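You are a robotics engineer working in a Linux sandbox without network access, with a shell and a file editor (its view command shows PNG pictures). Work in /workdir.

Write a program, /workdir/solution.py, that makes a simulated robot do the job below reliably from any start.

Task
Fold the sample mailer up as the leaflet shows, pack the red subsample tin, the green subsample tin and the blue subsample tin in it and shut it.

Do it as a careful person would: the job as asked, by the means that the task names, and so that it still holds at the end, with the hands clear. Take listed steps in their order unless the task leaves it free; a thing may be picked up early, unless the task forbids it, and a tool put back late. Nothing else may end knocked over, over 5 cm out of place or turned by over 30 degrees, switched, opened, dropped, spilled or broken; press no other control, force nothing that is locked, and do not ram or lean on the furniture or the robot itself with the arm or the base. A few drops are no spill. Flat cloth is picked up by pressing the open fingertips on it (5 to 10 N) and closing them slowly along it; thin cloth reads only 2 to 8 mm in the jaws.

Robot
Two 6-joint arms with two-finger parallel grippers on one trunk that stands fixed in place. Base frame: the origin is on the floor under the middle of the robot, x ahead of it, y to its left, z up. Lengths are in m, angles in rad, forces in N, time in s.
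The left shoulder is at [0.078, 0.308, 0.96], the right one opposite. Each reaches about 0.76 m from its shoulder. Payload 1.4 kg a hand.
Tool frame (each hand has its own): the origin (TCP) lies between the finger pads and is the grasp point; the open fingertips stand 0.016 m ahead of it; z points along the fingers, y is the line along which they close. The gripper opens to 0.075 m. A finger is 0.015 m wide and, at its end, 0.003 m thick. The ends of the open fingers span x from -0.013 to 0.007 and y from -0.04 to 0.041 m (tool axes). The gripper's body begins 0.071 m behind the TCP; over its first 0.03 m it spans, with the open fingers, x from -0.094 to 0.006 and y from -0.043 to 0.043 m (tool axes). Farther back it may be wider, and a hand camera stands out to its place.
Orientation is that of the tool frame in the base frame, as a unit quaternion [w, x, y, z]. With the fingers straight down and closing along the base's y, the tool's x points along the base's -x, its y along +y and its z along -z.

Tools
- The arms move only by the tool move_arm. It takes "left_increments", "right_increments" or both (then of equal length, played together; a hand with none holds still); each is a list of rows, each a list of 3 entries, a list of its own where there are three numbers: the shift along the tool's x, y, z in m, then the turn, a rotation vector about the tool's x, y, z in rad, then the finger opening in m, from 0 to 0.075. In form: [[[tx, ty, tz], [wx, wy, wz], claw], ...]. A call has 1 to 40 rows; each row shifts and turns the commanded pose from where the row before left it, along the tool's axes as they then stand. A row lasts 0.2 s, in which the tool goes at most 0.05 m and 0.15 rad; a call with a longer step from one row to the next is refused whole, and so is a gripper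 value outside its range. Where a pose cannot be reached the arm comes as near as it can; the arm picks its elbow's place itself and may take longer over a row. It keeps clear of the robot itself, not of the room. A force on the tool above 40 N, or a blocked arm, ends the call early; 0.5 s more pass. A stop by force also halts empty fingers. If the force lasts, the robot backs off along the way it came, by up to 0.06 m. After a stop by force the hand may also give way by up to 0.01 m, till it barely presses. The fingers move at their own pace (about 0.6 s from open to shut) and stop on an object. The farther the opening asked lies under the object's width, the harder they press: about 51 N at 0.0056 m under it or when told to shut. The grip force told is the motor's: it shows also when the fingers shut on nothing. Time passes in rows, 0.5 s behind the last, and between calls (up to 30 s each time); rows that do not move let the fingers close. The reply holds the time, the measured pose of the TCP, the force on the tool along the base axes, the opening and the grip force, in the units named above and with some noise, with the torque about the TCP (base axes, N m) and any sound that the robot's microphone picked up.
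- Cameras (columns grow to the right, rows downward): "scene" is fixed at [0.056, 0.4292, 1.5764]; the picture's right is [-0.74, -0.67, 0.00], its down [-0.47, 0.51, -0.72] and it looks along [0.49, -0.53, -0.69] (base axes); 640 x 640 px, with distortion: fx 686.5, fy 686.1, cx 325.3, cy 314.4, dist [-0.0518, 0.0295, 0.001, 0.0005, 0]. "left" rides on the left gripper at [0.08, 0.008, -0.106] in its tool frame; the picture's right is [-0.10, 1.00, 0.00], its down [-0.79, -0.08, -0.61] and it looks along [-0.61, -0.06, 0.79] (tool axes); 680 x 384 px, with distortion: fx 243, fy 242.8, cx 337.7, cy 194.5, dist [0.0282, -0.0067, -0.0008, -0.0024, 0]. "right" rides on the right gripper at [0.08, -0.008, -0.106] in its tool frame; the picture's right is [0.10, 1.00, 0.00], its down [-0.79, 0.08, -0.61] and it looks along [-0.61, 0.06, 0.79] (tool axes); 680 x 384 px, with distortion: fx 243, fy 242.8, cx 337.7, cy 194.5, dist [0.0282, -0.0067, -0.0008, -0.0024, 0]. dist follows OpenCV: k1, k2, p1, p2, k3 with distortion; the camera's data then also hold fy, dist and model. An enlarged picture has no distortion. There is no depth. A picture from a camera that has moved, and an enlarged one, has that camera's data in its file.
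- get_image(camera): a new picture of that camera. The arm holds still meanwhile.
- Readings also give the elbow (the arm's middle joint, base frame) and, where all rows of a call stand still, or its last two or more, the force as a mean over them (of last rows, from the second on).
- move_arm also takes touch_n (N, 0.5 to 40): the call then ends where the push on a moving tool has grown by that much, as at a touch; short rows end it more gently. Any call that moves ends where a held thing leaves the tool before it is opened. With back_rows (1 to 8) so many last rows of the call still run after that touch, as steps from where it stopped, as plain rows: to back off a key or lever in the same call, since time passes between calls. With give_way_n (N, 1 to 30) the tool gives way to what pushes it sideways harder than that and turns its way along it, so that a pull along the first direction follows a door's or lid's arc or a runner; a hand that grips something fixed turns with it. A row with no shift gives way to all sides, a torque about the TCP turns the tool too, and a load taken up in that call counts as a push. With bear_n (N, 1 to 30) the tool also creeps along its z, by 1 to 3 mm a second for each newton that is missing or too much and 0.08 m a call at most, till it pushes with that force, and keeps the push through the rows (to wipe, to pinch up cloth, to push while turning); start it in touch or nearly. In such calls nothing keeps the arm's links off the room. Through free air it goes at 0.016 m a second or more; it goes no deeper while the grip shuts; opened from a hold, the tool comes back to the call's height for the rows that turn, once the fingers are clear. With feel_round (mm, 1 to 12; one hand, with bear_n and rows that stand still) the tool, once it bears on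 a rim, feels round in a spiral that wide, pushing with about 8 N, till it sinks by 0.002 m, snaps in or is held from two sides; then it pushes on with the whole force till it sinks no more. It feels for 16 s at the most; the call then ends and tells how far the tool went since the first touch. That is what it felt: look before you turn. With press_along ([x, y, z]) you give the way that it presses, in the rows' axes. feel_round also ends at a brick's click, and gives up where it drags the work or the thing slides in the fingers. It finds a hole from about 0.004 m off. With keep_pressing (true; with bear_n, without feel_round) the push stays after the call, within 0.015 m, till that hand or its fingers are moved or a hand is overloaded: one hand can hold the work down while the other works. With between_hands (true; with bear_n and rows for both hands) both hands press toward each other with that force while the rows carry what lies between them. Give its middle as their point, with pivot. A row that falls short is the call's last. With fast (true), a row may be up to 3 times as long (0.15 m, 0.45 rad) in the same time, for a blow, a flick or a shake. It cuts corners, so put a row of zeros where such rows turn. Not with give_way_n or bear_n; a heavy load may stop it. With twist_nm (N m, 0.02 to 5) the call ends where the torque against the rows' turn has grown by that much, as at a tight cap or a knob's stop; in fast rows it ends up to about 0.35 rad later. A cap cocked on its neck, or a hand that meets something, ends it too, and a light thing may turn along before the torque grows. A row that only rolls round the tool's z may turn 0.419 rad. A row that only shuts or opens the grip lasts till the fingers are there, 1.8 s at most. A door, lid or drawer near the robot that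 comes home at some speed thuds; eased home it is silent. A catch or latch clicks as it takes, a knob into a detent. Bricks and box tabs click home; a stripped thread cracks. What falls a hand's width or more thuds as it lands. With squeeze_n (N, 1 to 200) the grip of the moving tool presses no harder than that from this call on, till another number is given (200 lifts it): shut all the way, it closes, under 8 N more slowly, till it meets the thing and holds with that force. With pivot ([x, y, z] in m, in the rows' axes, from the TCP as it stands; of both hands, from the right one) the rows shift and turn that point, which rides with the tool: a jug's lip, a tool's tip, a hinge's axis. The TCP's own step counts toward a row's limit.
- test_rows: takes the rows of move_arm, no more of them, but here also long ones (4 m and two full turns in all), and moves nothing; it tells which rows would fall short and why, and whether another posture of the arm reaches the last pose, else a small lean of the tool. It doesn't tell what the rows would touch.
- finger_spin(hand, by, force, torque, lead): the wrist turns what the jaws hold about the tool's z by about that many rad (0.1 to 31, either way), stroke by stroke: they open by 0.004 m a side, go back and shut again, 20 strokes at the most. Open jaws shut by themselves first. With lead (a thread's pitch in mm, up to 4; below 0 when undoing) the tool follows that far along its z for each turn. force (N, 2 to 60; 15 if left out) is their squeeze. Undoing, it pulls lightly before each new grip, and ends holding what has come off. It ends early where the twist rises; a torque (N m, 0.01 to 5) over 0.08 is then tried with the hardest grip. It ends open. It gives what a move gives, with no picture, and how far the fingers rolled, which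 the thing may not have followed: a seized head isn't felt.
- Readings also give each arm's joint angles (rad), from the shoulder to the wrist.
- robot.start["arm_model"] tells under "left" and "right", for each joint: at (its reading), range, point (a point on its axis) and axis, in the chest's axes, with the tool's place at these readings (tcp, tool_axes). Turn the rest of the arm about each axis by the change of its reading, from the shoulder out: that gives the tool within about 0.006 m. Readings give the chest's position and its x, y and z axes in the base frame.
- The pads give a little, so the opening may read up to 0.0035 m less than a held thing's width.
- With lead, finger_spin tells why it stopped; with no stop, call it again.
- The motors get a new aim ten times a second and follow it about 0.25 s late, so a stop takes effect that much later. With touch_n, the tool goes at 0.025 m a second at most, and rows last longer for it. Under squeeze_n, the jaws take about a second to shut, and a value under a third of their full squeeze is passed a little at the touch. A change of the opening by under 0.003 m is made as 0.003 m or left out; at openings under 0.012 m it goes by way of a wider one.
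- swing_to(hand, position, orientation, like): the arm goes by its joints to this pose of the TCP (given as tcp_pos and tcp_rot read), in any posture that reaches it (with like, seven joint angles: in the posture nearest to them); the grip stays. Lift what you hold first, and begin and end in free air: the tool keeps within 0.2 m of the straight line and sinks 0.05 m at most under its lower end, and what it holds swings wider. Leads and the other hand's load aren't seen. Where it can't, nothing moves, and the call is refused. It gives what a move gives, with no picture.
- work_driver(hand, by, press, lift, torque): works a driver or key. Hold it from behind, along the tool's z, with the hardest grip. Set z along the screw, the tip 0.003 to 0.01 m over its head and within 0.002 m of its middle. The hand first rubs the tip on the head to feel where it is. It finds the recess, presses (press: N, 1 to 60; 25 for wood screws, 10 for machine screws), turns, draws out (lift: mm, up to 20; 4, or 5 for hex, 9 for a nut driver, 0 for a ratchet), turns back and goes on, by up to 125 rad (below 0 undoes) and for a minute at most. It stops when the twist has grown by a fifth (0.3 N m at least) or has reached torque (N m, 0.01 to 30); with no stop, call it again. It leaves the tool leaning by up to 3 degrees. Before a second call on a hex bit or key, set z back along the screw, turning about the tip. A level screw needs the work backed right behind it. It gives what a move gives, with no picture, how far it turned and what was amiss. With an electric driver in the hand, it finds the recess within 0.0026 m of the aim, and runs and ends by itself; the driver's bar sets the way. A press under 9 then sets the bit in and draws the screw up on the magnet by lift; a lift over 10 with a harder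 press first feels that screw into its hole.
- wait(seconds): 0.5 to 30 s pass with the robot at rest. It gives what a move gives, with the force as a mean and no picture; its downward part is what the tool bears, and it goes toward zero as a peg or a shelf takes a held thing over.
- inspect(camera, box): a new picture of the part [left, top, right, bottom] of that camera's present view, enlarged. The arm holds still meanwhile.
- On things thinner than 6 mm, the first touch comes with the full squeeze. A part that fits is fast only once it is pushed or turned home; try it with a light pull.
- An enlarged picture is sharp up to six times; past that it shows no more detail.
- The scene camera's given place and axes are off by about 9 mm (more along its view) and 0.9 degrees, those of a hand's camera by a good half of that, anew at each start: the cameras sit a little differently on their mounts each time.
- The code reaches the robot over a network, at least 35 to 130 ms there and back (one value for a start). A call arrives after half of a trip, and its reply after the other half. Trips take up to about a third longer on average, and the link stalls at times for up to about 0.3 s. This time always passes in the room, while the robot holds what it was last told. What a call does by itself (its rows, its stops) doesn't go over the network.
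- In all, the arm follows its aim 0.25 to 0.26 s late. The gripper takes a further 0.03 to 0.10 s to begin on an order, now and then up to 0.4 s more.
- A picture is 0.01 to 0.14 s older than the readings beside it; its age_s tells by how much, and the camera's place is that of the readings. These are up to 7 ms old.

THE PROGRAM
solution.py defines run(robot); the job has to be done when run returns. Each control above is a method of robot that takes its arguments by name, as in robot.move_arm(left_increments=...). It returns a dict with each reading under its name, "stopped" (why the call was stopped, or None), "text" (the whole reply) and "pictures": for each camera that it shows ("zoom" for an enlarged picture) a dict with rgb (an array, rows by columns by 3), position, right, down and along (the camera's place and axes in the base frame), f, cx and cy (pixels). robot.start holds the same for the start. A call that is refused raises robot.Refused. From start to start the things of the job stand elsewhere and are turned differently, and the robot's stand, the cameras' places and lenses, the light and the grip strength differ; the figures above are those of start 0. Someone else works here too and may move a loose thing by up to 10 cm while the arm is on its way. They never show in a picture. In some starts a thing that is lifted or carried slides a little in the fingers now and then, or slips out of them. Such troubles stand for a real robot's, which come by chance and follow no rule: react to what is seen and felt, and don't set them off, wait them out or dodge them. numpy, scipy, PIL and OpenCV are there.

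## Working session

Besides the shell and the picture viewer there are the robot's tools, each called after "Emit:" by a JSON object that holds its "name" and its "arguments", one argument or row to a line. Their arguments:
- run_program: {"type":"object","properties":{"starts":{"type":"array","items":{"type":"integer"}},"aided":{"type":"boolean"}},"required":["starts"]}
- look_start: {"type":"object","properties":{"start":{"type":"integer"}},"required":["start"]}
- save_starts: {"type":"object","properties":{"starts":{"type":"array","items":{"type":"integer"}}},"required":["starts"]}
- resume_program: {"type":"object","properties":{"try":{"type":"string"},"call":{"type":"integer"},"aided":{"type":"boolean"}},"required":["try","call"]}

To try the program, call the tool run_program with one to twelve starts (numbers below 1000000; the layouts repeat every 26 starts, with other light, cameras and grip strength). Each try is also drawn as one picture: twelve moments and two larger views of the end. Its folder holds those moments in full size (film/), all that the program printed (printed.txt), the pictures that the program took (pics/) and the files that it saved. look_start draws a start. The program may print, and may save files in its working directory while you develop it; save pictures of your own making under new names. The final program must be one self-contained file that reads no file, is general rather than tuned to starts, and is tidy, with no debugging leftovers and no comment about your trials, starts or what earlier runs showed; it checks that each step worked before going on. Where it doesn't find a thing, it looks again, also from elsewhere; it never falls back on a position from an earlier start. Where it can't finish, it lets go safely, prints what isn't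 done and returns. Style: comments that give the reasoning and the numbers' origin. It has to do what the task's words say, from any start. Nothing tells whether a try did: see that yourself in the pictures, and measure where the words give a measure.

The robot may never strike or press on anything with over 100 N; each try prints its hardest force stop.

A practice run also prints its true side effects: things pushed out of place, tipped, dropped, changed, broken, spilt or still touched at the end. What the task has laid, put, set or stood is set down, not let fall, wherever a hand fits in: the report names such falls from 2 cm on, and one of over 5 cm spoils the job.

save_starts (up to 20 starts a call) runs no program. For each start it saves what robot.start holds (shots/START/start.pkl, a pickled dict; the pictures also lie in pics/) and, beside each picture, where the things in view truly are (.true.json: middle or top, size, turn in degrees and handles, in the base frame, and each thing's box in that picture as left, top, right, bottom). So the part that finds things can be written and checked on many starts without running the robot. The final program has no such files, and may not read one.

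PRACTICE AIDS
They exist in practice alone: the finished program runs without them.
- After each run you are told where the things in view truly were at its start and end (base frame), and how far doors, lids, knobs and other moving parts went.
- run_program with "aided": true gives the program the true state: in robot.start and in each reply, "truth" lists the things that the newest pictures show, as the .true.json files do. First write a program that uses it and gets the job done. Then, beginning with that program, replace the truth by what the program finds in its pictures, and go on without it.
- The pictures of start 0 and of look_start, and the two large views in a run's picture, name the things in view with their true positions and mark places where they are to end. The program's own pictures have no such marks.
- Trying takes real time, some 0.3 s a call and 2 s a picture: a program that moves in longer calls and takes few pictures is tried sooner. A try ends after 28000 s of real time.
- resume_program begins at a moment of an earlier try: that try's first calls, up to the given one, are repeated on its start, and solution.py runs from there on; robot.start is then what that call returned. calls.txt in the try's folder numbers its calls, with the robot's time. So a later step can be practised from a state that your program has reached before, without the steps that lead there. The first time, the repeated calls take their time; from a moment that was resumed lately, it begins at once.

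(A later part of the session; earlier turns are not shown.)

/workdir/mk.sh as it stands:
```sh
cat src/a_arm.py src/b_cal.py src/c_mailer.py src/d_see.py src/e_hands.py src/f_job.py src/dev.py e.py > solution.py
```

```bash
cd /workdir && cat src/a_arm.py
```

```text
import itertools
import math

import cv2
import numpy as np
from scipy.spatial.transform import Rotation

HANDS = ("left", "right")
OTHER = {"left": "right", "right": "left"}
TABLE = 0.740                        # height of the table top (m)
TIP = 0.016                          # the fingertips stand this far ahead of the TCP (m)
DOWN = np.diag([-1.0, 1.0, -1.0])    # fingers straight down, closing along the base's y
UP = np.array([0.0, 0.0, 1.0])


class Trouble(Exception):
    """A step cannot be done, or did not work."""


class OutOfReach(Trouble):
    """A pose lies beyond the arm's joints. Nothing has moved."""


def turn(vector):
    """Rotation matrix of a rotation vector (rad)."""
    return cv2.Rodrigues(np.asarray(vector, float))[0]


def rot(axis, degrees):
    """Rotation matrix about 'x', 'y', 'z' or a unit vector."""
    axis = np.eye(3)["xyz".index(axis)] if isinstance(axis, str) else np.asarray(axis, float)
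    return turn(axis * math.radians(degrees))


def rotvec(matrix):
    return Rotation.from_matrix(matrix).as_rotvec()


def skew(vector):
    """The matrix that takes the cross product with this vector from the left."""
    x, y, z = vector
    return np.array([[0, -z, y], [z, 0, -x], [-y, x, 0]])


def unit(vector):
    return vector / np.linalg.norm(vector, axis=-1, keepdims=True)


def sin(degrees):
    return math.sin(math.radians(degrees))


def cos(degrees):
    return math.cos(math.radians(degrees))


def wrap(degrees):
    return (degrees + 180) % 360 - 180


# ---------------------------------------------------------------- the arms

# Measured on this type of arm, per joint from the shoulder out.
PLAY = np.array([7.3, 24.0, 18.9, 21.0, 17.0, 16.0]) * 1e-3     # friction leaves a joint this far short (rad)
SAG = np.array([-0.9, 4.4, 0.9, 2.5, -1.3, -2.2]) * 1e-3        # its steady offset from the command (rad)
GAIN = np.array([80.0, 80.0, 80.0, 10.0, 10.0, 10.0])           # motor stiffness (N m / rad)
FLEX = np.radians([0.06, 0.051, 0.073, 0.41, 0.44, 0.4])        # give behind the encoder (rad / N m)
BACKLASH = np.radians([-0.157, -0.112, -0.029, -0.038, -0.093, -0.046])

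# What differs anew each time, with its spread: six joint zeros, the camera's
# shift and turn on its mount, and the shift and turn of the arm's foot.
CAL_SPREAD = np.r_[0.02, 0.02, 0.02, 0.07, 0.03, 0.04, [0.008] * 3, [0.008] * 3,
                   0.015, 0.006, 0.006, 0.006, 0.015, 0.002]


class Aim:
    """Where a hand is to be: the point between its fingertips, its axes, its
    opening, and the force that it is to put on what it touches."""

    def __init__(self, tip, axes, opening, push=(0, 0, 0)):
        self.tip, self.axes, self.opening = np.array(tip, float), axes, opening
        self.push = np.array(push, float)

    def but(self, **changes):
        return Aim(**{**vars(self), **changes})

    def shifted(self, by):
        return self.but(tip=self.tip + by)

    def drawn_back(self, distance):
        return self.shifted(-distance * self.axes[:, 2])

    def toward(self, other, share):
        return Aim(self.tip + share * (other.tip - self.tip),
                   self.axes @ turn(share * rotvec(self.axes.T @ other.axes)),
                   self.opening + share * (other.opening - self.opening),
                   self.push + share * (other.push - self.push))


class Arm:
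    """One arm: its kinematics as read, and the corrections that give its true pose."""

    JOINTS = [0, 1, 3, 4, 5, 6]     # the third entry of the readings is a fixed dummy

    def __init__(self, start, hand):
        self.hand = hand
        self.side = 1 if hand == "right" else -1
        model = start["arm_model"][hand]
        chest, origin = np.array(start["chest axes"], float).T, np.array(start["chest position"])
        self.zero = np.array(model["at"])[self.JOINTS]
        self.low, self.high = np.array(model["range"])[self.JOINTS].T
        self.points = np.array(model["point"])[self.JOINTS] @ chest.T + origin
        self.joint_axes = unit(np.array(model["axis"])[self.JOINTS] @ chest.T)
        self.tcp0 = chest @ model["tcp"] + origin
        self.axes0 = Rotation.from_matrix(chest @ np.array(model["tool_axes"]).T).as_matrix()
        self.foot = self.points[0]
        self.cal = np.zeros(18)
        self.sag = SAG.copy()
        self.lead = np.zeros(6)     # side of its play on which each joint lies, -1 to 1
        self.load = np.zeros(6)     # joint torques that the intended push takes
        self.extra = np.zeros(6)    # further torques, learnt from how far the hand lags
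        self.read(start)
        self.rest_here(self.width)

    def chain(self, q):
        """TCP, tool axes, Jacobian and joint points of the ideal arm."""
        R, shift = np.eye(3), np.zeros(3)
        axes, points = np.empty((6, 3)), np.empty((6, 3))
        for i in range(6):
            axes[i], points[i] = R @ self.joint_axes[i], R @ self.points[i] + shift
            R = R @ turn(self.joint_axes[i] * (q[i] - self.zero[i]))
            shift = points[i] - R @ self.points[i]
        tcp = R @ self.tcp0 + shift
        return tcp, R @ self.axes0, np.vstack([np.cross(axes, tcp - points).T, axes.T]), points

    def solve(self, tcp, axes, q, bounds=(-np.inf, np.inf)):
        """Joint angles of the ideal arm for a pose, starting from q, and the miss (m, degrees).

        Where a joint is at its bound, the fingertips keep their place and the hand leans.
        """
        q, (low, high) = np.clip(q, *bounds), bounds
        for _ in range(40):
            at, now, jacobian, _ = self.chain(q)
            error = np.r_[tcp - at + TIP * (axes - now)[:, 2], 0.02 * rotvec(axes @ now.T)]
            jacobian = np.r_[jacobian[:3] - skew(TIP * now[:, 2]) @ jacobian[3:], 0.02 * jacobian[3:]]
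            for _ in range(3):
                step = np.linalg.solve(jacobian.T @ jacobian + 1e-6 * np.eye(6), jacobian.T @ error)
                stuck = (q <= low) & (step < 0) | (q >= high) & (step > 0)
                if not stuck.any():
                    break
                jacobian[:, stuck] = 0
            if np.abs(step).max() < 3e-5:
                break
            q = np.clip(q + step * min(1, 0.3 / np.abs(step).max()), low, high)
        return q, np.linalg.norm(error[:3]), math.degrees(np.linalg.norm(error[3:]) / 0.02)

    def bend(self, q):
        """True minus read joint angles: zeros, backlash, and flex under weight and push."""
        tcp, axes, jacobian, points = self.chain(q)
        centres = np.array([points[1], points[1:3].mean(0), points[2:4].mean(0), points[4], points[5],
                            tcp + axes @ [-0.035, 0, -0.09]])
        mass = np.array([0, 1.2, 1.0, 0.4, 0.4, 0.7])       # rough link masses (kg)
        moment = np.cumsum((mass[:, None] * centres)[::-1], 0)[::-1] - np.cumsum(mass[::-1])[::-1, None] * points
        weight = (np.cross(moment, -9.81 * UP) * jacobian[3:].T).sum(1)
        return self.cal[:6] + BACKLASH * self.lead + FLEX * (weight - self.load)

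    def place(self, q_true):
        """True fingertip point and tool axes for true joint angles."""
        tcp, axes, _, _ = self.chain(q_true)
        tilt = turn(self.cal[15:])
        return tilt @ (tcp + TIP * axes[:, 2] - self.foot) + self.foot + self.cal[12:15], tilt @ axes

    def posture(self, aim, q, margin=0.04, lean=12):
        """Read joint angles that truly bring the hand to an aim, if need be leaning by so many degrees."""
        back = turn(-self.cal[15:])
        axes = back @ aim.axes
        tcp = back @ (aim.tip - self.foot - self.cal[12:15]) + self.foot - TIP * axes[:, 2]
        low, high = self.low + margin, self.high - margin
        low[2] = 0.41 + margin      # near a straight elbow the motors read their own friction as a force stop
        high[3] -= 0.045            # and there the arm model's 6 mm of error make this much at the wrist
        bend = self.bend(q)
        q, miss, self.leant = self.solve(tcp, axes, q + bend, (low + bend, high + bend))
        if miss > 0.0015 or self.leant > lean:
            raise OutOfReach(f"the {self.hand} hand cannot reach {np.round(aim.tip, 3)}")
        return q - self.bend(q)

    def reaches(self, aims, margin=0.06):
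        q = self.q
        try:
            for aim in aims:
                q = self.posture(aim, q, margin, lean=0.5)
        except OutOfReach:
            return False
        return True

    def leaning_back(self, point, lean):
        """Tool axes over a point, the camera toward the shoulder and the hand leaning that way."""
        return rot("z", math.degrees(math.atan2(*(point - self.foot)[1::-1]))) @ rot("y", -lean) @ DOWN

    def pose_in(self, reply):
        w, x, y, z = reply[self.hand + "_tcp_rot"]
        return np.array(reply[self.hand + "_tcp_pos"]), Rotation.from_quat([x, y, z, w]).as_matrix()

    def read(self, reply):
        self.read_pose = self.pose_in(reply)
        self.q_read = self.solve(*self.read_pose, np.array(reply[self.hand + "_joint angles"])[self.JOINTS])[0]
        self.width = reply[self.hand + "_gripper_width"]
        self.grip = reply[self.hand + "_gripper_force"]
        self.force = np.array(reply[self.hand + "_ft_force"])
        self.tip, self.axes = self.place(self.q_read + self.bend(self.q_read))

    def rest_here(self, opening):
        """Take the present pose as command and aim, as the robot does after a stop."""
        self.command, self.q = self.read_pose, self.q_read.copy()
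        self.aim = Aim(self.tip, self.axes, opening)

    def command_for(self, aim):
        """The pose to command so that the soft joints come to rest at the aim.

        Each joint is led by its play in the direction in which it moves, and
        by the deflection that the wanted push takes.
        """
        q = self.posture(aim, self.q)
        _, axes, jacobian, points = self.chain(q)
        self.lead = np.clip(self.lead + (q - self.q) * 8 / PLAY, -1, 1)
        self.load = jacobian.T @ np.r_[aim.push, np.cross(TIP * axes[:, 2], aim.push)] + self.extra
        self.load *= min(1, 0.135 / max(np.abs(self.load / GAIN).max(), 1e-9))     # more lag reads as a blocked arm
        self.q, self.aim = q, aim
        self.play = PLAY.copy()     # the shoulder's friction grows with the reach
        self.play[1] += 0.058 * (np.linalg.norm((points[5] - points[1])[:2]) - 0.35)
        return self.chain(q + self.lead * self.play - self.sag + self.load / GAIN)[:2]

    def effort(self, torques):
        """The force at the fingertips that joint torques stand for (N)."""
        return np.linalg.lstsq(self.chain(self.q)[2].T, torques, rcond=1e-3)[0][:3]

    def learn(self, most):
        """Lean on harder by what the hand lags, up to a force of most newtons."""
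        self.extra = self.extra + 0.8 * GAIN * (self.q - self.q_read)
        self.extra *= min(1, most / max(np.linalg.norm(self.effort(self.extra)), 1e-6))

    def nudge(self):
        """A command that takes the joints that stuck short of the aim the rest of the way."""
        error = self.q - self.q_read
        way = np.sign(error)
        centre = self.q - self.sag + self.load / GAIN
        now = self.solve(*self.command, self.q)[0]
        held = way * (now - centre + error)
        new = np.where(np.abs(error) > np.r_[1, 1, 1, 3, 3, 5] * 1e-3,
                       centre + way * np.maximum(0.9 * self.play, held), now)
        self.lead = np.clip((new - centre) / self.play, -1, 1)
        return self.chain(new)[:2]


class Rig:
    """Moves both arms through aims given in true coordinates."""

    def __init__(self, robot):
        self.robot = robot
        self.arms = {hand: Arm(robot.start, hand) for hand in HANDS}
        self.clicks = 0

    def send(self, poses, **options):
        """Play commanded poses (per hand a list of TCP, axes, opening). Returns why it stopped, or None."""
        rows, ends = {hand: [] for hand in poses}, {hand: [] for hand in poses}
        now = {hand: self.arms[hand].command for hand in poses}
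        for step in zip(*poses.values()):
            step = dict(zip(poses, step))
            spin = {hand: rotvec(now[hand][1].T @ step[hand][1]) for hand in poses}
            parts = max(math.ceil(max(np.linalg.norm(step[hand][0] - now[hand][0]) / 0.049,
                                      np.linalg.norm(spin[hand]) / 0.148, 1)) for hand in poses)
            for hand, (tcp, _, opening) in step.items():
                shift = (tcp - now[hand][0]) / parts
                for _ in range(parts):
                    at, axes = now[hand]
                    rows[hand].append([(axes.T @ shift).tolist(), (spin[hand] / parts).tolist(),
                                       float(np.clip(opening, 0, 0.075))])
                    now[hand] = at + shift, axes @ turn(spin[hand] / parts)
                    ends[hand].append(now[hand])
        for first in range(0, len(next(iter(rows.values()))), 40):
            reply = self.robot.move_arm(**{hand + "_increments": rows[hand][first:first + 40] for hand in rows},
                                        **options)
            for hand in rows:
                self.arms[hand].command = ends[hand][first:first + 40][-1]
            for arm in self.arms.values():
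                arm.read(reply)
            self.clicks += str(reply.get("heard")).count("click")
            if any("out of reach" in key for key in reply):
                for arm in self.arms.values():
                    arm.rest_here(arm.aim.opening)
                raise Trouble("an arm fell short of its way")
            if reply["stopped"]:
                # Any stop makes both arms let up, so the one that only held on has to bear down again.
                holding = {hand: arm.aim for hand, arm in self.arms.items() if hand not in rows and arm.aim.push.any()}
                for arm in self.arms.values():
                    arm.rest_here(arm.aim.opening)
                if "left the tool" not in reply["stopped"]:
                    raise Trouble(reply["stopped"])
                if holding:
                    self.move(holding)
                return reply["stopped"]
        return None

    def move(self, paths, step=0.03, swing=0.12, hold=0, leaning=False, **options):
        """Go through each hand's aims in straight lines, the hands in step."""
        paths = {hand: path if isinstance(path, list) else [path] for hand, path in paths.items()}
        before = {hand: dict(vars(self.arms[hand])) for hand in paths}
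        poses, length = {hand: [] for hand in paths}, max(map(len, paths.values()))
        try:
            for i in range(length):
                legs = {hand: (self.arms[hand].aim, path[min(i, len(path) - 1)]) for hand, path in paths.items()}
                count = max(math.ceil(max(np.linalg.norm(b.tip - a.tip) / step,
                                          np.linalg.norm(rotvec(a.axes.T @ b.axes)) / swing,
                                          np.linalg.norm(b.push - a.push) / 2.5, 1) - 1e-6) for a, b in legs.values())
                marks = list(range(1, count + 1))
                if i == length - 1 and any(np.linalg.norm(b.tip - a.tip) > 0.013 * count for a, b in legs.values()):
                    marks[-1:] = count - 0.4, count - 0.1, count    # stopped abruptly, the arm overshoots and sticks there
                for hand, (a, b) in legs.items():
                    for k in marks:
                        aim = a.toward(b, k / count)
                        if not leaning:
                            self.arms[hand].extra = before[hand]["extra"] * (1 - k / count) * (i == 0)
                        poses[hand].append(self.arms[hand].command_for(aim) + (aim.opening,))
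        except OutOfReach:
            for hand in paths:
                vars(self.arms[hand]).update(before[hand])
            raise
        return self.send({hand: path + path[-1:] * hold for hand, path in poses.items()}, **options)

    def follow(self, hand, path, most=6.0, within=0.006, **options):
        """Keep a hand to a path against an uncertain load: sideways it gives 8 mm for each newton."""
        arm = self.arms[hand]
        for aim in path:
            for _ in range(3):
                stop = self.move({hand: aim}, leaning=True, **options)
                if stop:
                    return stop
                miss = np.linalg.norm(arm.tip - aim.tip)
                arm.learn(most)
                if miss < within:
                    break
        return None

    def crank(self, hand, path, first, last, lead=10.0, most=4.0, **options):
        """Swing a flap along path(angle), never aiming more than lead degrees ahead of the hand.

        A soft arm that aims far ahead cuts the corner and slips off the flap.
        Returns the angle that the hand has got to.
        """
        arm = self.arms[hand]
        angles = np.arange(first, last + lead, 2.0)
        tips = np.array([path(angle).tip for angle in angles])
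        now, stalled = first, 0
        while now < last - 3 and stalled < 5:
            if self.move({hand: path(min(now + lead, last))}, step=0.008, leaning=True, **options):
                break
            arm.learn(most)
            reached = angles[np.linalg.norm(tips - arm.tip, axis=1).argmin()]
            now, stalled = max(now, reached), 0 if reached > now else stalled + 1
        return now

    def travel(self, goals, hold=0):
        """Go to far aims through free air, joint by joint, which never runs into a joint's end."""
        paths = {}
        ends = {hand: self.arms[hand].posture(goal, self.arms[hand].q) for hand, goal in goals.items()}
        count = max(math.ceil(np.abs((ends[hand] - self.arms[hand].q) / [0.1, 0.1, 0.12, 0.13, 0.12, 0.12]).max())
                    for hand in goals)
        for hand, goal in goals.items():
            arm = self.arms[hand]
            between = [arm.q + (ends[hand] - arm.q) * k / count for k in range(1, count)]
            paths[hand] = [Aim(*arm.place(q + arm.bend(q)), goal.opening) for q in between] + [goal]
        starts = {hand: self.arms[hand].q for hand in goals}
        if not self.move(paths, step=0.1, swing=0.3, hold=hold):
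            for hand, start in starts.items():      # no two arms sag alike: learn it from the joints that moved
                arm = self.arms[hand]
                arm.sag = arm.sag + 0.2 * np.clip(arm.q_read - arm.q, -0.03, 0.03) * (np.abs(arm.q - start) > 0.02)

    def jaws(self, hand, opening, rows=3, **options):
        """Work the fingers and leave the arm's command as it is."""
        arm = self.arms[hand]
        arm.aim = arm.aim.but(opening=opening)
        return self.send({hand: [arm.command + (opening,)] * rows}, **options)

    def settle(self, *hands):
        """Take up what friction has left of the way to the aim, to about a millimetre."""
        for _ in range(2):
            arms = [self.arms[hand] for hand in hands]
            poses = {arm.hand: [arm.nudge() + (arm.aim.opening,)] for arm in arms
                     if np.linalg.norm(arm.tip - arm.aim.tip) > 0.001}
            if poses:
                self.send(poses)
```

```bash
cd /workdir && cat src/dev.py; cat odd.py; cat last.sh; sh mk.sh; time python3 mock.py all 2>&1 | tail -30
```

```text
import pickle, json, os, glob, time, traceback, sys
MOCK=os.getcwd().startswith('/tmp/mock')
def log(*a):
    with open('log.txt','a') as f: print(*a,file=f)
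def things(rep):
    t=rep.get('truth') or []
    return t if isinstance(t, list) else t['things']
SHORT={'fw':'front','bw':'back','l':'lid','tf':'tuck'}
for _h in HANDS: SHORT.update({_h[0]+k:_h+' '+v for k,v in dict(fe='front ear',be='back ear',ow='outer',wt='top',iw='inner',lw='wing').items()})
LONG={v:k for k,v in SHORT.items()}
def truth_mailer(ts):
    T={t['name']:t for t in ts}
    if 'sample mailer' not in T: return None
    t=T['sample mailer']; c=np.array(t['centre']); yaw=t['yaw']; ys=[]
    for n,x in T.items():
        if n.endswith(('outer wall','front wall','back wall')):
            a=x['axis']; ys.append(math.degrees(math.atan2(a[1],a[0])))
    if ys: yaw=yaw+np.clip(np.mean([(y-yaw+45)%90-45 for y in ys]),-.5,.5)
    c[2]=TABLE
    return c,yaw,t.get('tilt') or 0
def truth_angles(ts): return {SHORT[''.join(w[0] for w in t['name'].split()[2:])]:t['now'] for t in ts if 'now' in t and t['name'].startswith('sample mailer')}
class Counter:
    LIM=32
    def __init__(s,robot,n=0): s._r=robot; s.n=n; s.start=robot.start; s.Refused=robot.Refused; s.shots=[]; s.pics=0; s.last=robot.start; s.clock=0
    def __getattr__(s,name):
        f=getattr(s._r,name)
        def call(**kw):
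            s.n+=1; r=s.last=f(**kw); s.clock=r.get('time',s.clock)
            if name=='wait' and 'steady_sight' in [f.name for f in traceback.extract_stack()]: log('   sway')
            if name in('inspect','get_image'): s.shots=s.shots[-1:]+[r]; s.pics+=1
            if r.get('heard'): log('  SOUND',s.n,str(r['heard'])[:60])
            if r.get('stopped'): log('  STOP',s.n,r['stopped'].replace('stopped in ','').replace('the force on the tool passed its limit','force')[:45])
            for h in HANDS:
                F=np.array(r.get(h+'_ft_force',[0]))
                if name=='move_arm' and np.linalg.norm(F)>Counter.LIM: log('   F',s.n,h[0],np.round(F).astype(int))
            for key in r:
                if "out of reach" in key: log("  FAR",s.n,key[:200],str(r[key])[:200])
                if not key.startswith(("left","right","stopped","text","time","chest","heard","truth","pictures","arm_model","taken","stops so far")) and "times;" not in key: log("  KEY",s.n,key[:60],str(r[key])[:100])
            return r
        return call
class Halt(Exception): pass
EDGES=[.385,.34,.29,.29,.24,.29,.335,.29,.29,.34,.29,.29,.24,.24,.34,.29,.29,.39,.29,.29,.245,.295,.24,.24,.34,.34]
MOVES=[]
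_send=Rig.send; _move=Rig.move
def _logged(self,paths,**kw):
    q0={h:self.arms[h].q.copy() for h in paths}; r=_move(self,paths,**kw)
    if not MOCK:
        st=[f.name for f in traceback.extract_stack()][-3:-1]
        for h in paths:
            A=self.arms[h]; MOVES.append(dict(h=h,call=self.robot.n,by=st,kw=kw,q0=q0[h],q=A.q,err=A.q_read-A.q,lead=A.lead,play=A.play,tip=A.tip-A.aim.tip,push=A.aim.push,extra=A.extra,stop=r,at=A.aim.tip,F=A.force))
    return r
Rig.move=_logged
class Dev(Job):
    STRICT=False; VISION=False
    def setup(s):
        s.data=[]; s.shift=(np.zeros(3),np.zeros(3),0.0); s.stage=0; s.what=''; s.said={}; s.saves=0
        ts=things(s.robot.start); s.n=s.layout=None; s.aided=bool(ts)
        if ts:
            c=truth_mailer(ts)[0]
            s.layout=min(range(26),key=lambda n:np.linalg.norm(np.array(json.load(open(f'/workdir/shots/{n}/pics/000_scene.true.json'))['things'][0]['centre'])-c))
            tins=[np.array(t['centre']) for t in ts if 'tin' in t['name']]; s.true_tins={c:np.r_[p[:2],TABLE] for c,p in zip(COLOURS,tins)}
    def mine(s,p): a,b,d=s.shift; return rot('z',d)@(np.array(p)-a)+b
    def true_now(s,views,guess):
        ts=[t for v in views for t in v.truth]; tm=truth_mailer(ts); ang=truth_angles(ts)
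        m=Mailer(s.mine(tm[0]),tm[1]+s.shift[2],{**guess.angles,**ang}) if tm else guess.folded(ang)
        if 'back' not in ang and 'lid' in ang:
            t=next(t for t in ts if t['name']=='sample mailer lid'); p=m.flat('base',s.mine(t['pivot']))
            ang['back']=math.degrees(math.atan2(p[2],p[1]-51.5)); m=m.folded(ang)
        return m,ang,tm
    def record(s,kind,views,**kw):
        if MOCK: return
        s.data.append(dict(kind=kind,what=s.what,call=s.robot.n,views=[(v.index,v.place,v.axes) for v in views],hands={h:(A.tip,A.axes,A.width) for h,A in s.arms.items()},holder=s.holder,latched=set(s.latched),**kw)); pickle.dump(s.data,open('data.pkl','wb'))
    def see(s,hand,points=None):
        x=super().see(hand,points); x.view.index=s.robot.pics-1; x.view.truth=things(s.robot.last); return x
    def measure(s,guess,expected):
        if MOCK:
            s.robot.pics+=2
            guess=s.robot._r.noisy(s,guess,expected)
            class F: x=0; mailer=lambda x:guess
            return F
        t=time.time(); n=s.robot.n; fit=super().measure(guess,expected); m=fit.mailer(fit.x); views=[x.view for x in fit.evidence]; pack=lambda m:(m.centre,m.yaw,m.angles); ag=fit.agreement(); bad=''
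        if s.aided:
            T,ang,tm=s.true_now(views,m); s.record('look',views,guess=pack(guess),expected=expected,truth=pack(T),seen=list(ang),posed=tm is not None,tilt=tm and tm[2])
            p=T.flat('base',m.centre); bad=' '.join(f'{LONG[k]}!{v:.0f}' for k,v in ang.items() if abs(v-m.angles[k])>7 and k in fit.names)+(f' !{p[0]:.0f},{p[1]:.0f}' if np.abs(p[:2]).max()>4.5 else '')+(f" t{tm[2]}" if tm and tm[2] and tm[2]>2 else '')
        else: s.record('look',views,guess=pack(guess),expected=expected,truth=pack(m),seen=[],posed=False,tilt=0)
        h=s.flat_home if s.stage<4 and s.flat_home else s.home; d=h.flat('base',m.centre); ch={k:v for k,v in m.angles.items() if abs(v-s.said.get(k,0))>4.5 or k in expected}; s.said.update(ch)
        log(f"   {s.robot.n} M{d[0]:.0f},{d[1]:.0f},{wrap(m.yaw-h.yaw):.0f}",' '.join(f'{LONG[k]}={v:.0f}' for k,v in ch.items()),bad,f'ag{ag:.2f}'*int(ag<.8),'WIDE'*(s.robot.n>n+2))
        return fit
    def survey(s):
        if not MOCK:
            super().survey(); log(f'   edge {s.edge:.3f} near {1000*(s.home.centre-s.flat_home.centre)[0]:.0f} blank',np.round(s.mailer.centre[:2],2),round(s.mailer.yaw)); return
        T=Mailer(*truth_mailer(things(s.robot.start))[:2]); G=globals(); G['find_flat']=lambda *a:T; G['front_edge']=lambda e:EDGES[s.layout]; G['TableMap']=lambda *a:s; super().survey()
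    def calibrate(s,count):
        if MOCK:
            for hand,arm in s.arms.items():
                s.rig.travel({OTHER[hand]: Aim([0.32, 0.36 * arm.side, 0.92], DOWN, 0.0)})
                aims=calibration_aims(arm,s.mailer.at(*MIDDLE),count,[],0.06) if s.robot._r.full else []
                if s.robot._r.full and len(aims)<count: print('few aims',hand,len(aims))
                for aim in aims: s.rig.travel({hand:aim})
            s.batches.append(dict(sights=[])); s.stand_back(*HANDS); return
        super().calibrate(count); b=s.batches[-1]; txt=''
        if s.aided:
            tm=truth_mailer([t for x in b['sights'] for t in x.view.truth]); s.shift=(tm[0],b['centre'],wrap(b['yaw']-tm[1])); txt=f"{np.round((b['centre']-tm[0])[:2]*1000)} {s.shift[2]:.1f}"
        log('   cal',txt,len(b['sights']),'/',2*count+4,'miss',f"{max(x.miss for x in b['sights']):.1f}")
        s.record('cal',[x.view for x in b['sights']],truth=(b['centre'],b['yaw']))
    def bare(s,spot,radius):
        return spot[0]+radius<{13:.645,20:.665,4:.685,12:.68,22:.67,23:.68}.get(s.layout,1) 
    def find_tins(s,colours=COLOURS):
        if MOCK: s.stand_back(*HANDS); s.tins={**s.true_tins,**s.tins}; return
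        n=s.robot.n; old=dict(s.tins); super().find_tins(colours)
        log(f'   tins({s.robot.n-n})',*[c[0]+(str(np.round((s.tins[c]-old[c])[:2]*1000).astype(int)) if c in old else str(np.round(s.tins[c][:2],2))) for c in colours])
    def draw_in(s,colour,hand):
        log('   draw',colour); super().draw_in(colour,hand)
        if MOCK: f=s.arms[hand].foot; p=s.tins[colour]; s.tins[colour]=np.r_[f[:2]+0.635*unit((p-f)[:2]),TABLE]
    def tin_at(s,colour,hand,guess):
        if MOCK: return 1,guess
        p=super().tin_at(colour,hand,guess)
        if p[0]<.85: log('   no',colour,s.robot.n,f'{p[0]:.2f}')
        return p
    def shot(s,camera):
        v=View(s.robot.get_image(camera=camera)['pictures'][camera]); v.truth=things(s.robot.last); return v
    def peek(s,camera='scene'):
        s.mailer=s.true_now([s.shot(camera)],s.mailer)[0]; return s.mailer
    def trace(s,first=0,last=9999,cams=('scene','left','right')):
        move=s.rig.move; s.count=0; s.tm=s.mailer
        def traced(paths,**kw):
            r=move(paths,**kw); s.count+=1
            if first<=s.count<=last:
                m,ang,tm=s.true_now([s.shot(c) for c in cams],s.tm); d=s.mailer.flat('base',m.centre); ch={k:v for k,v in ang.items() if abs(v-s.tm.angles[k])>1.5}; s.tm=m
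                log(f"#{s.count} L{traceback.extract_stack()[-2].name[:5]}",*[h[0]+str(np.round(s.mailer.axes.T@(s.arms[h].tip-s.arms[h].aim.tip)*1000).astype(int)).replace('  ',' ') for h in paths],f"M{d[0]:.0f},{d[1]:.0f},{wrap(m.yaw-s.mailer.yaw):.0f}"+(f" t{tm[2]}" if tm and tm[2] else ''),' '.join(f'{LONG[k]}={v:.0f}' for k,v in ch.items()))
            return r
        s.rig.move=traced; return s
    def save(s):
        if MOCK: return ''
        s.saves+=1; d={k:v for k,v in vars(s).items() if k not in('robot','rig','arms','data','batches','tm','table')}
        for k in('home','flat_home','mailer'): d[k]=d[k] and (d[k].centre,d[k].yaw,d[k].angles)
        if s.table and not os.path.exists('table.pkl'): pickle.dump(vars(s.table),open('table.pkl','wb'))
        d['batches']=[dict(b,sights=[{**{k:v for k,v in vars(x).items() if k not in('arm','view','free')},'hand':x.arm.hand} for x in b['sights']]) for b in s.batches]
        pickle.dump(dict(job=d,calls=s.robot.n,clicks=s.rig.clicks,start={k:v for k,v in s.robot.start.items()},arms={h:{**vars(A),'aim':vars(A.aim)} for h,A in s.arms.items()}) if s.saves==1 or 1 else 0,open(f'state_{s.robot.n}.pkl','wb'))
    def attempt(s,what,move):
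        s.save(); s.what=what; log(f"{s.robot.n} {what}")
        if MOCK: print(what) if s.robot._r.verbose else None
        try: move()
        except Trouble as e:
            where=[f.name for f in traceback.extract_tb(e.__traceback__)][2:]
            log('  TROUBLE',s.robot.n,str(e)[:45],*[A.width for A in s.arms.values() if 'tin' in str(e)],'/'.join(where))
            if MOCK: raise
            if s.STRICT:
                s.edge and s.look(stay=HANDS); raise Halt
            s.recover()
    def go(s,last=99):
        t=time.time()
        try:
            for s.stage,steps in list(enumerate(s.stages()))[s.stage:last+1]: s.work_through(steps)
            s.save(); log('DONE')
        except Halt: pass
        except Trouble as e:
            log('GIVEN UP',e)
            if MOCK: raise
        except Exception:
            log('CRASH',repr(sys.exc_info()[1])[:200],[(f.name,f.lineno) for f in traceback.extract_tb(sys.exc_info()[2])[-3:]])
            if MOCK: raise
        pickle.dump(MOVES,open('moves.pkl','wb'))
        import resource; log('MB',resource.getrusage(0).ru_maxrss//1000,'calls',s.robot.n,'pics',s.robot.pics,'time',round(s.robot.clock),'real',round(time.time()-t))
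def begin(robot):
    Counter.now=Counter(robot); job=Dev(Counter.now); job.setup(); return job
def resume(robot,run,call=None):
    fs=glob.glob(f'/workdir/runs/{run}*/state_{call or "*"}.pkl')
    ds=(pickle.load(open(f,'rb')) for f in fs); here=np.r_[robot.start['left_tcp_pos'],robot.start['right_tcp_pos']]
    d=min(ds,key=lambda d:np.linalg.norm(np.r_[d['arms']['left']['read_pose'][0],d['arms']['right']['read_pose'][0]]-here))
    Counter.now=r=Counter(robot,d['calls']); r.start=d['start']; s=Dev(r); s.data=[]; vars(s).update(d['job']); s.rig.clicks=d['clicks']
    for k in('home','flat_home','mailer'): setattr(s,k,getattr(s,k) and Mailer(*getattr(s,k)))
    for h,v in d['arms'].items(): vars(s.arms[h]).update(v); s.arms[h].aim=Aim(**v['aim'])
    for b in s.batches:
        for i,x in enumerate(b['sights']):
            y=b['sights'][i]=Sight.__new__(Sight); vars(y).update(x); y.arm=s.arms[x['hand']]; y.view=View(d['start']['pictures']['left'])
    s.aided=bool(things(robot.start)); s.grey=d['job'].get('grey',s.grey)
    for f in glob.glob(f'/workdir/runs/{run}*/table.pkl')[:1]: s.table=TableMap.__new__(TableMap); vars(s.table).update(pickle.load(open(f,'rb')))
    return s
"""python3 odd.py run [starts]: only the steps that were repeated or had trouble"""
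import sys,glob,re
for d in sorted(glob.glob(f'runs/{sys.argv[1]}_start*'),key=lambda d:int(d.split('start')[1])):
    if len(sys.argv)>2 and d.split('start')[1] not in sys.argv[2].split(','): continue
    try: L=re.sub(r'\n +',' | ',open(d+'/log.txt').read()).strip().split('\n')
    except OSError: print(d,'no log'); continue
    what=[re.sub(r'^\d+ ','',l.split(' |')[0]) for l in L]; out=[]
    for i,l in enumerate(L):
        l=re.sub(r' \| (STOP \d+ row \d+ \(\w+ hand\): the held[^|]*|SOUND \d+ click)','',l); l=re.sub(r' ag0\.[7-9]\d','',l); l=re.sub(r'[rl](wt|iw|be|fe)!\d+ ?','',l) if 'roll' in l else l
        rep=what.count(what[i])>(2 if 'back ear' in l else 1)
        if rep and sum(w==what[i] for w in what[:i])>=2 and not re.search('TROUBLE|STOP',l): continue
        if rep or re.search(r'TROUBLE|STOP|KEY|SOUND|WIDE|!|FAR| F \d|GIVEN|CRASH|DONE|calls|draw',l): out.append(re.sub(' +',' ',l).replace('leant on something, up to','leant').replace('stopped in ','')[:400])
    print('==',d.split('/')[1],'layout',int(d.split('start')[1])%26); print('\n'.join(out))
# last.sh [run] : compact logs
n=${1:-$(ls -d runs/* | sort | tail -1 | cut -d_ -f1 | cut -d/ -f2)}; for d in runs/${n}_*; do echo "== $d"; cat $d/log.txt 2>/dev/null | tr '\n' '~' | sed 's/~   */ | /g; s/a held thing[^|~]*/held-left/g' | tr '~' '\n' | cut -c1-${2:-330} | tail -${3:-100}; done
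2 ok calls 433 time 945 rows 3021 pics 98
3 ok calls 419 time 918 rows 2926 pics 96
    crack_back>press_down/travel:l lean 2
    crack_back>crack_back/press_down:l lean 1
4 ok calls 437 time 945 rows 3006 pics 96
5 ok calls 433 time 943 rows 3010 pics 98
6 ok calls 437 time 952 rows 3043 pics 96
7 ok calls 433 time 950 rows 3045 pics 98
8 ok calls 446 time 971 rows 3108 pics 100
9 ok calls 442 time 980 rows 3166 pics 102
10 ok calls 437 time 959 rows 3076 pics 100
11 ok calls 419 time 914 rows 2904 pics 96
    crack_back>press_down/travel:l lean 1
12 ok calls 434 time 950 rows 3043 pics 102
13 ok calls 438 time 955 rows 3056 pics 100
    raise_back>raise_back:r lean 5
14 ok calls 413 time 905 rows 2877 pics 94
15 ok calls 414 time 906 rows 2880 pics 94
16 ok calls 457 time 1011 rows 3276 pics 104
17 ok calls 442 time 964 rows 3085 pics 96
    crack_back>press_down/travel:l lean 1
18 ok calls 452 time 987 rows 3171 pics 102
19 ok calls 438 time 959 rows 3075 pics 100
20 ok calls 448 time 986 rows 3180 pics 104
21 ok calls 437 time 941 rows 2989 pics 96
22 ok calls 428 time 927 rows 2942 pics 96
    raise_back>raise_back:r lean 2
23 ok calls 437 time 942 rows 2994 pics 96
24 ok calls 423 time 932 rows 2985 pics 98
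25 ok calls 428 time 930 rows 2960 pics 96
real	3m3.840s
user	3m3.691s
sys	0m0.302s
```

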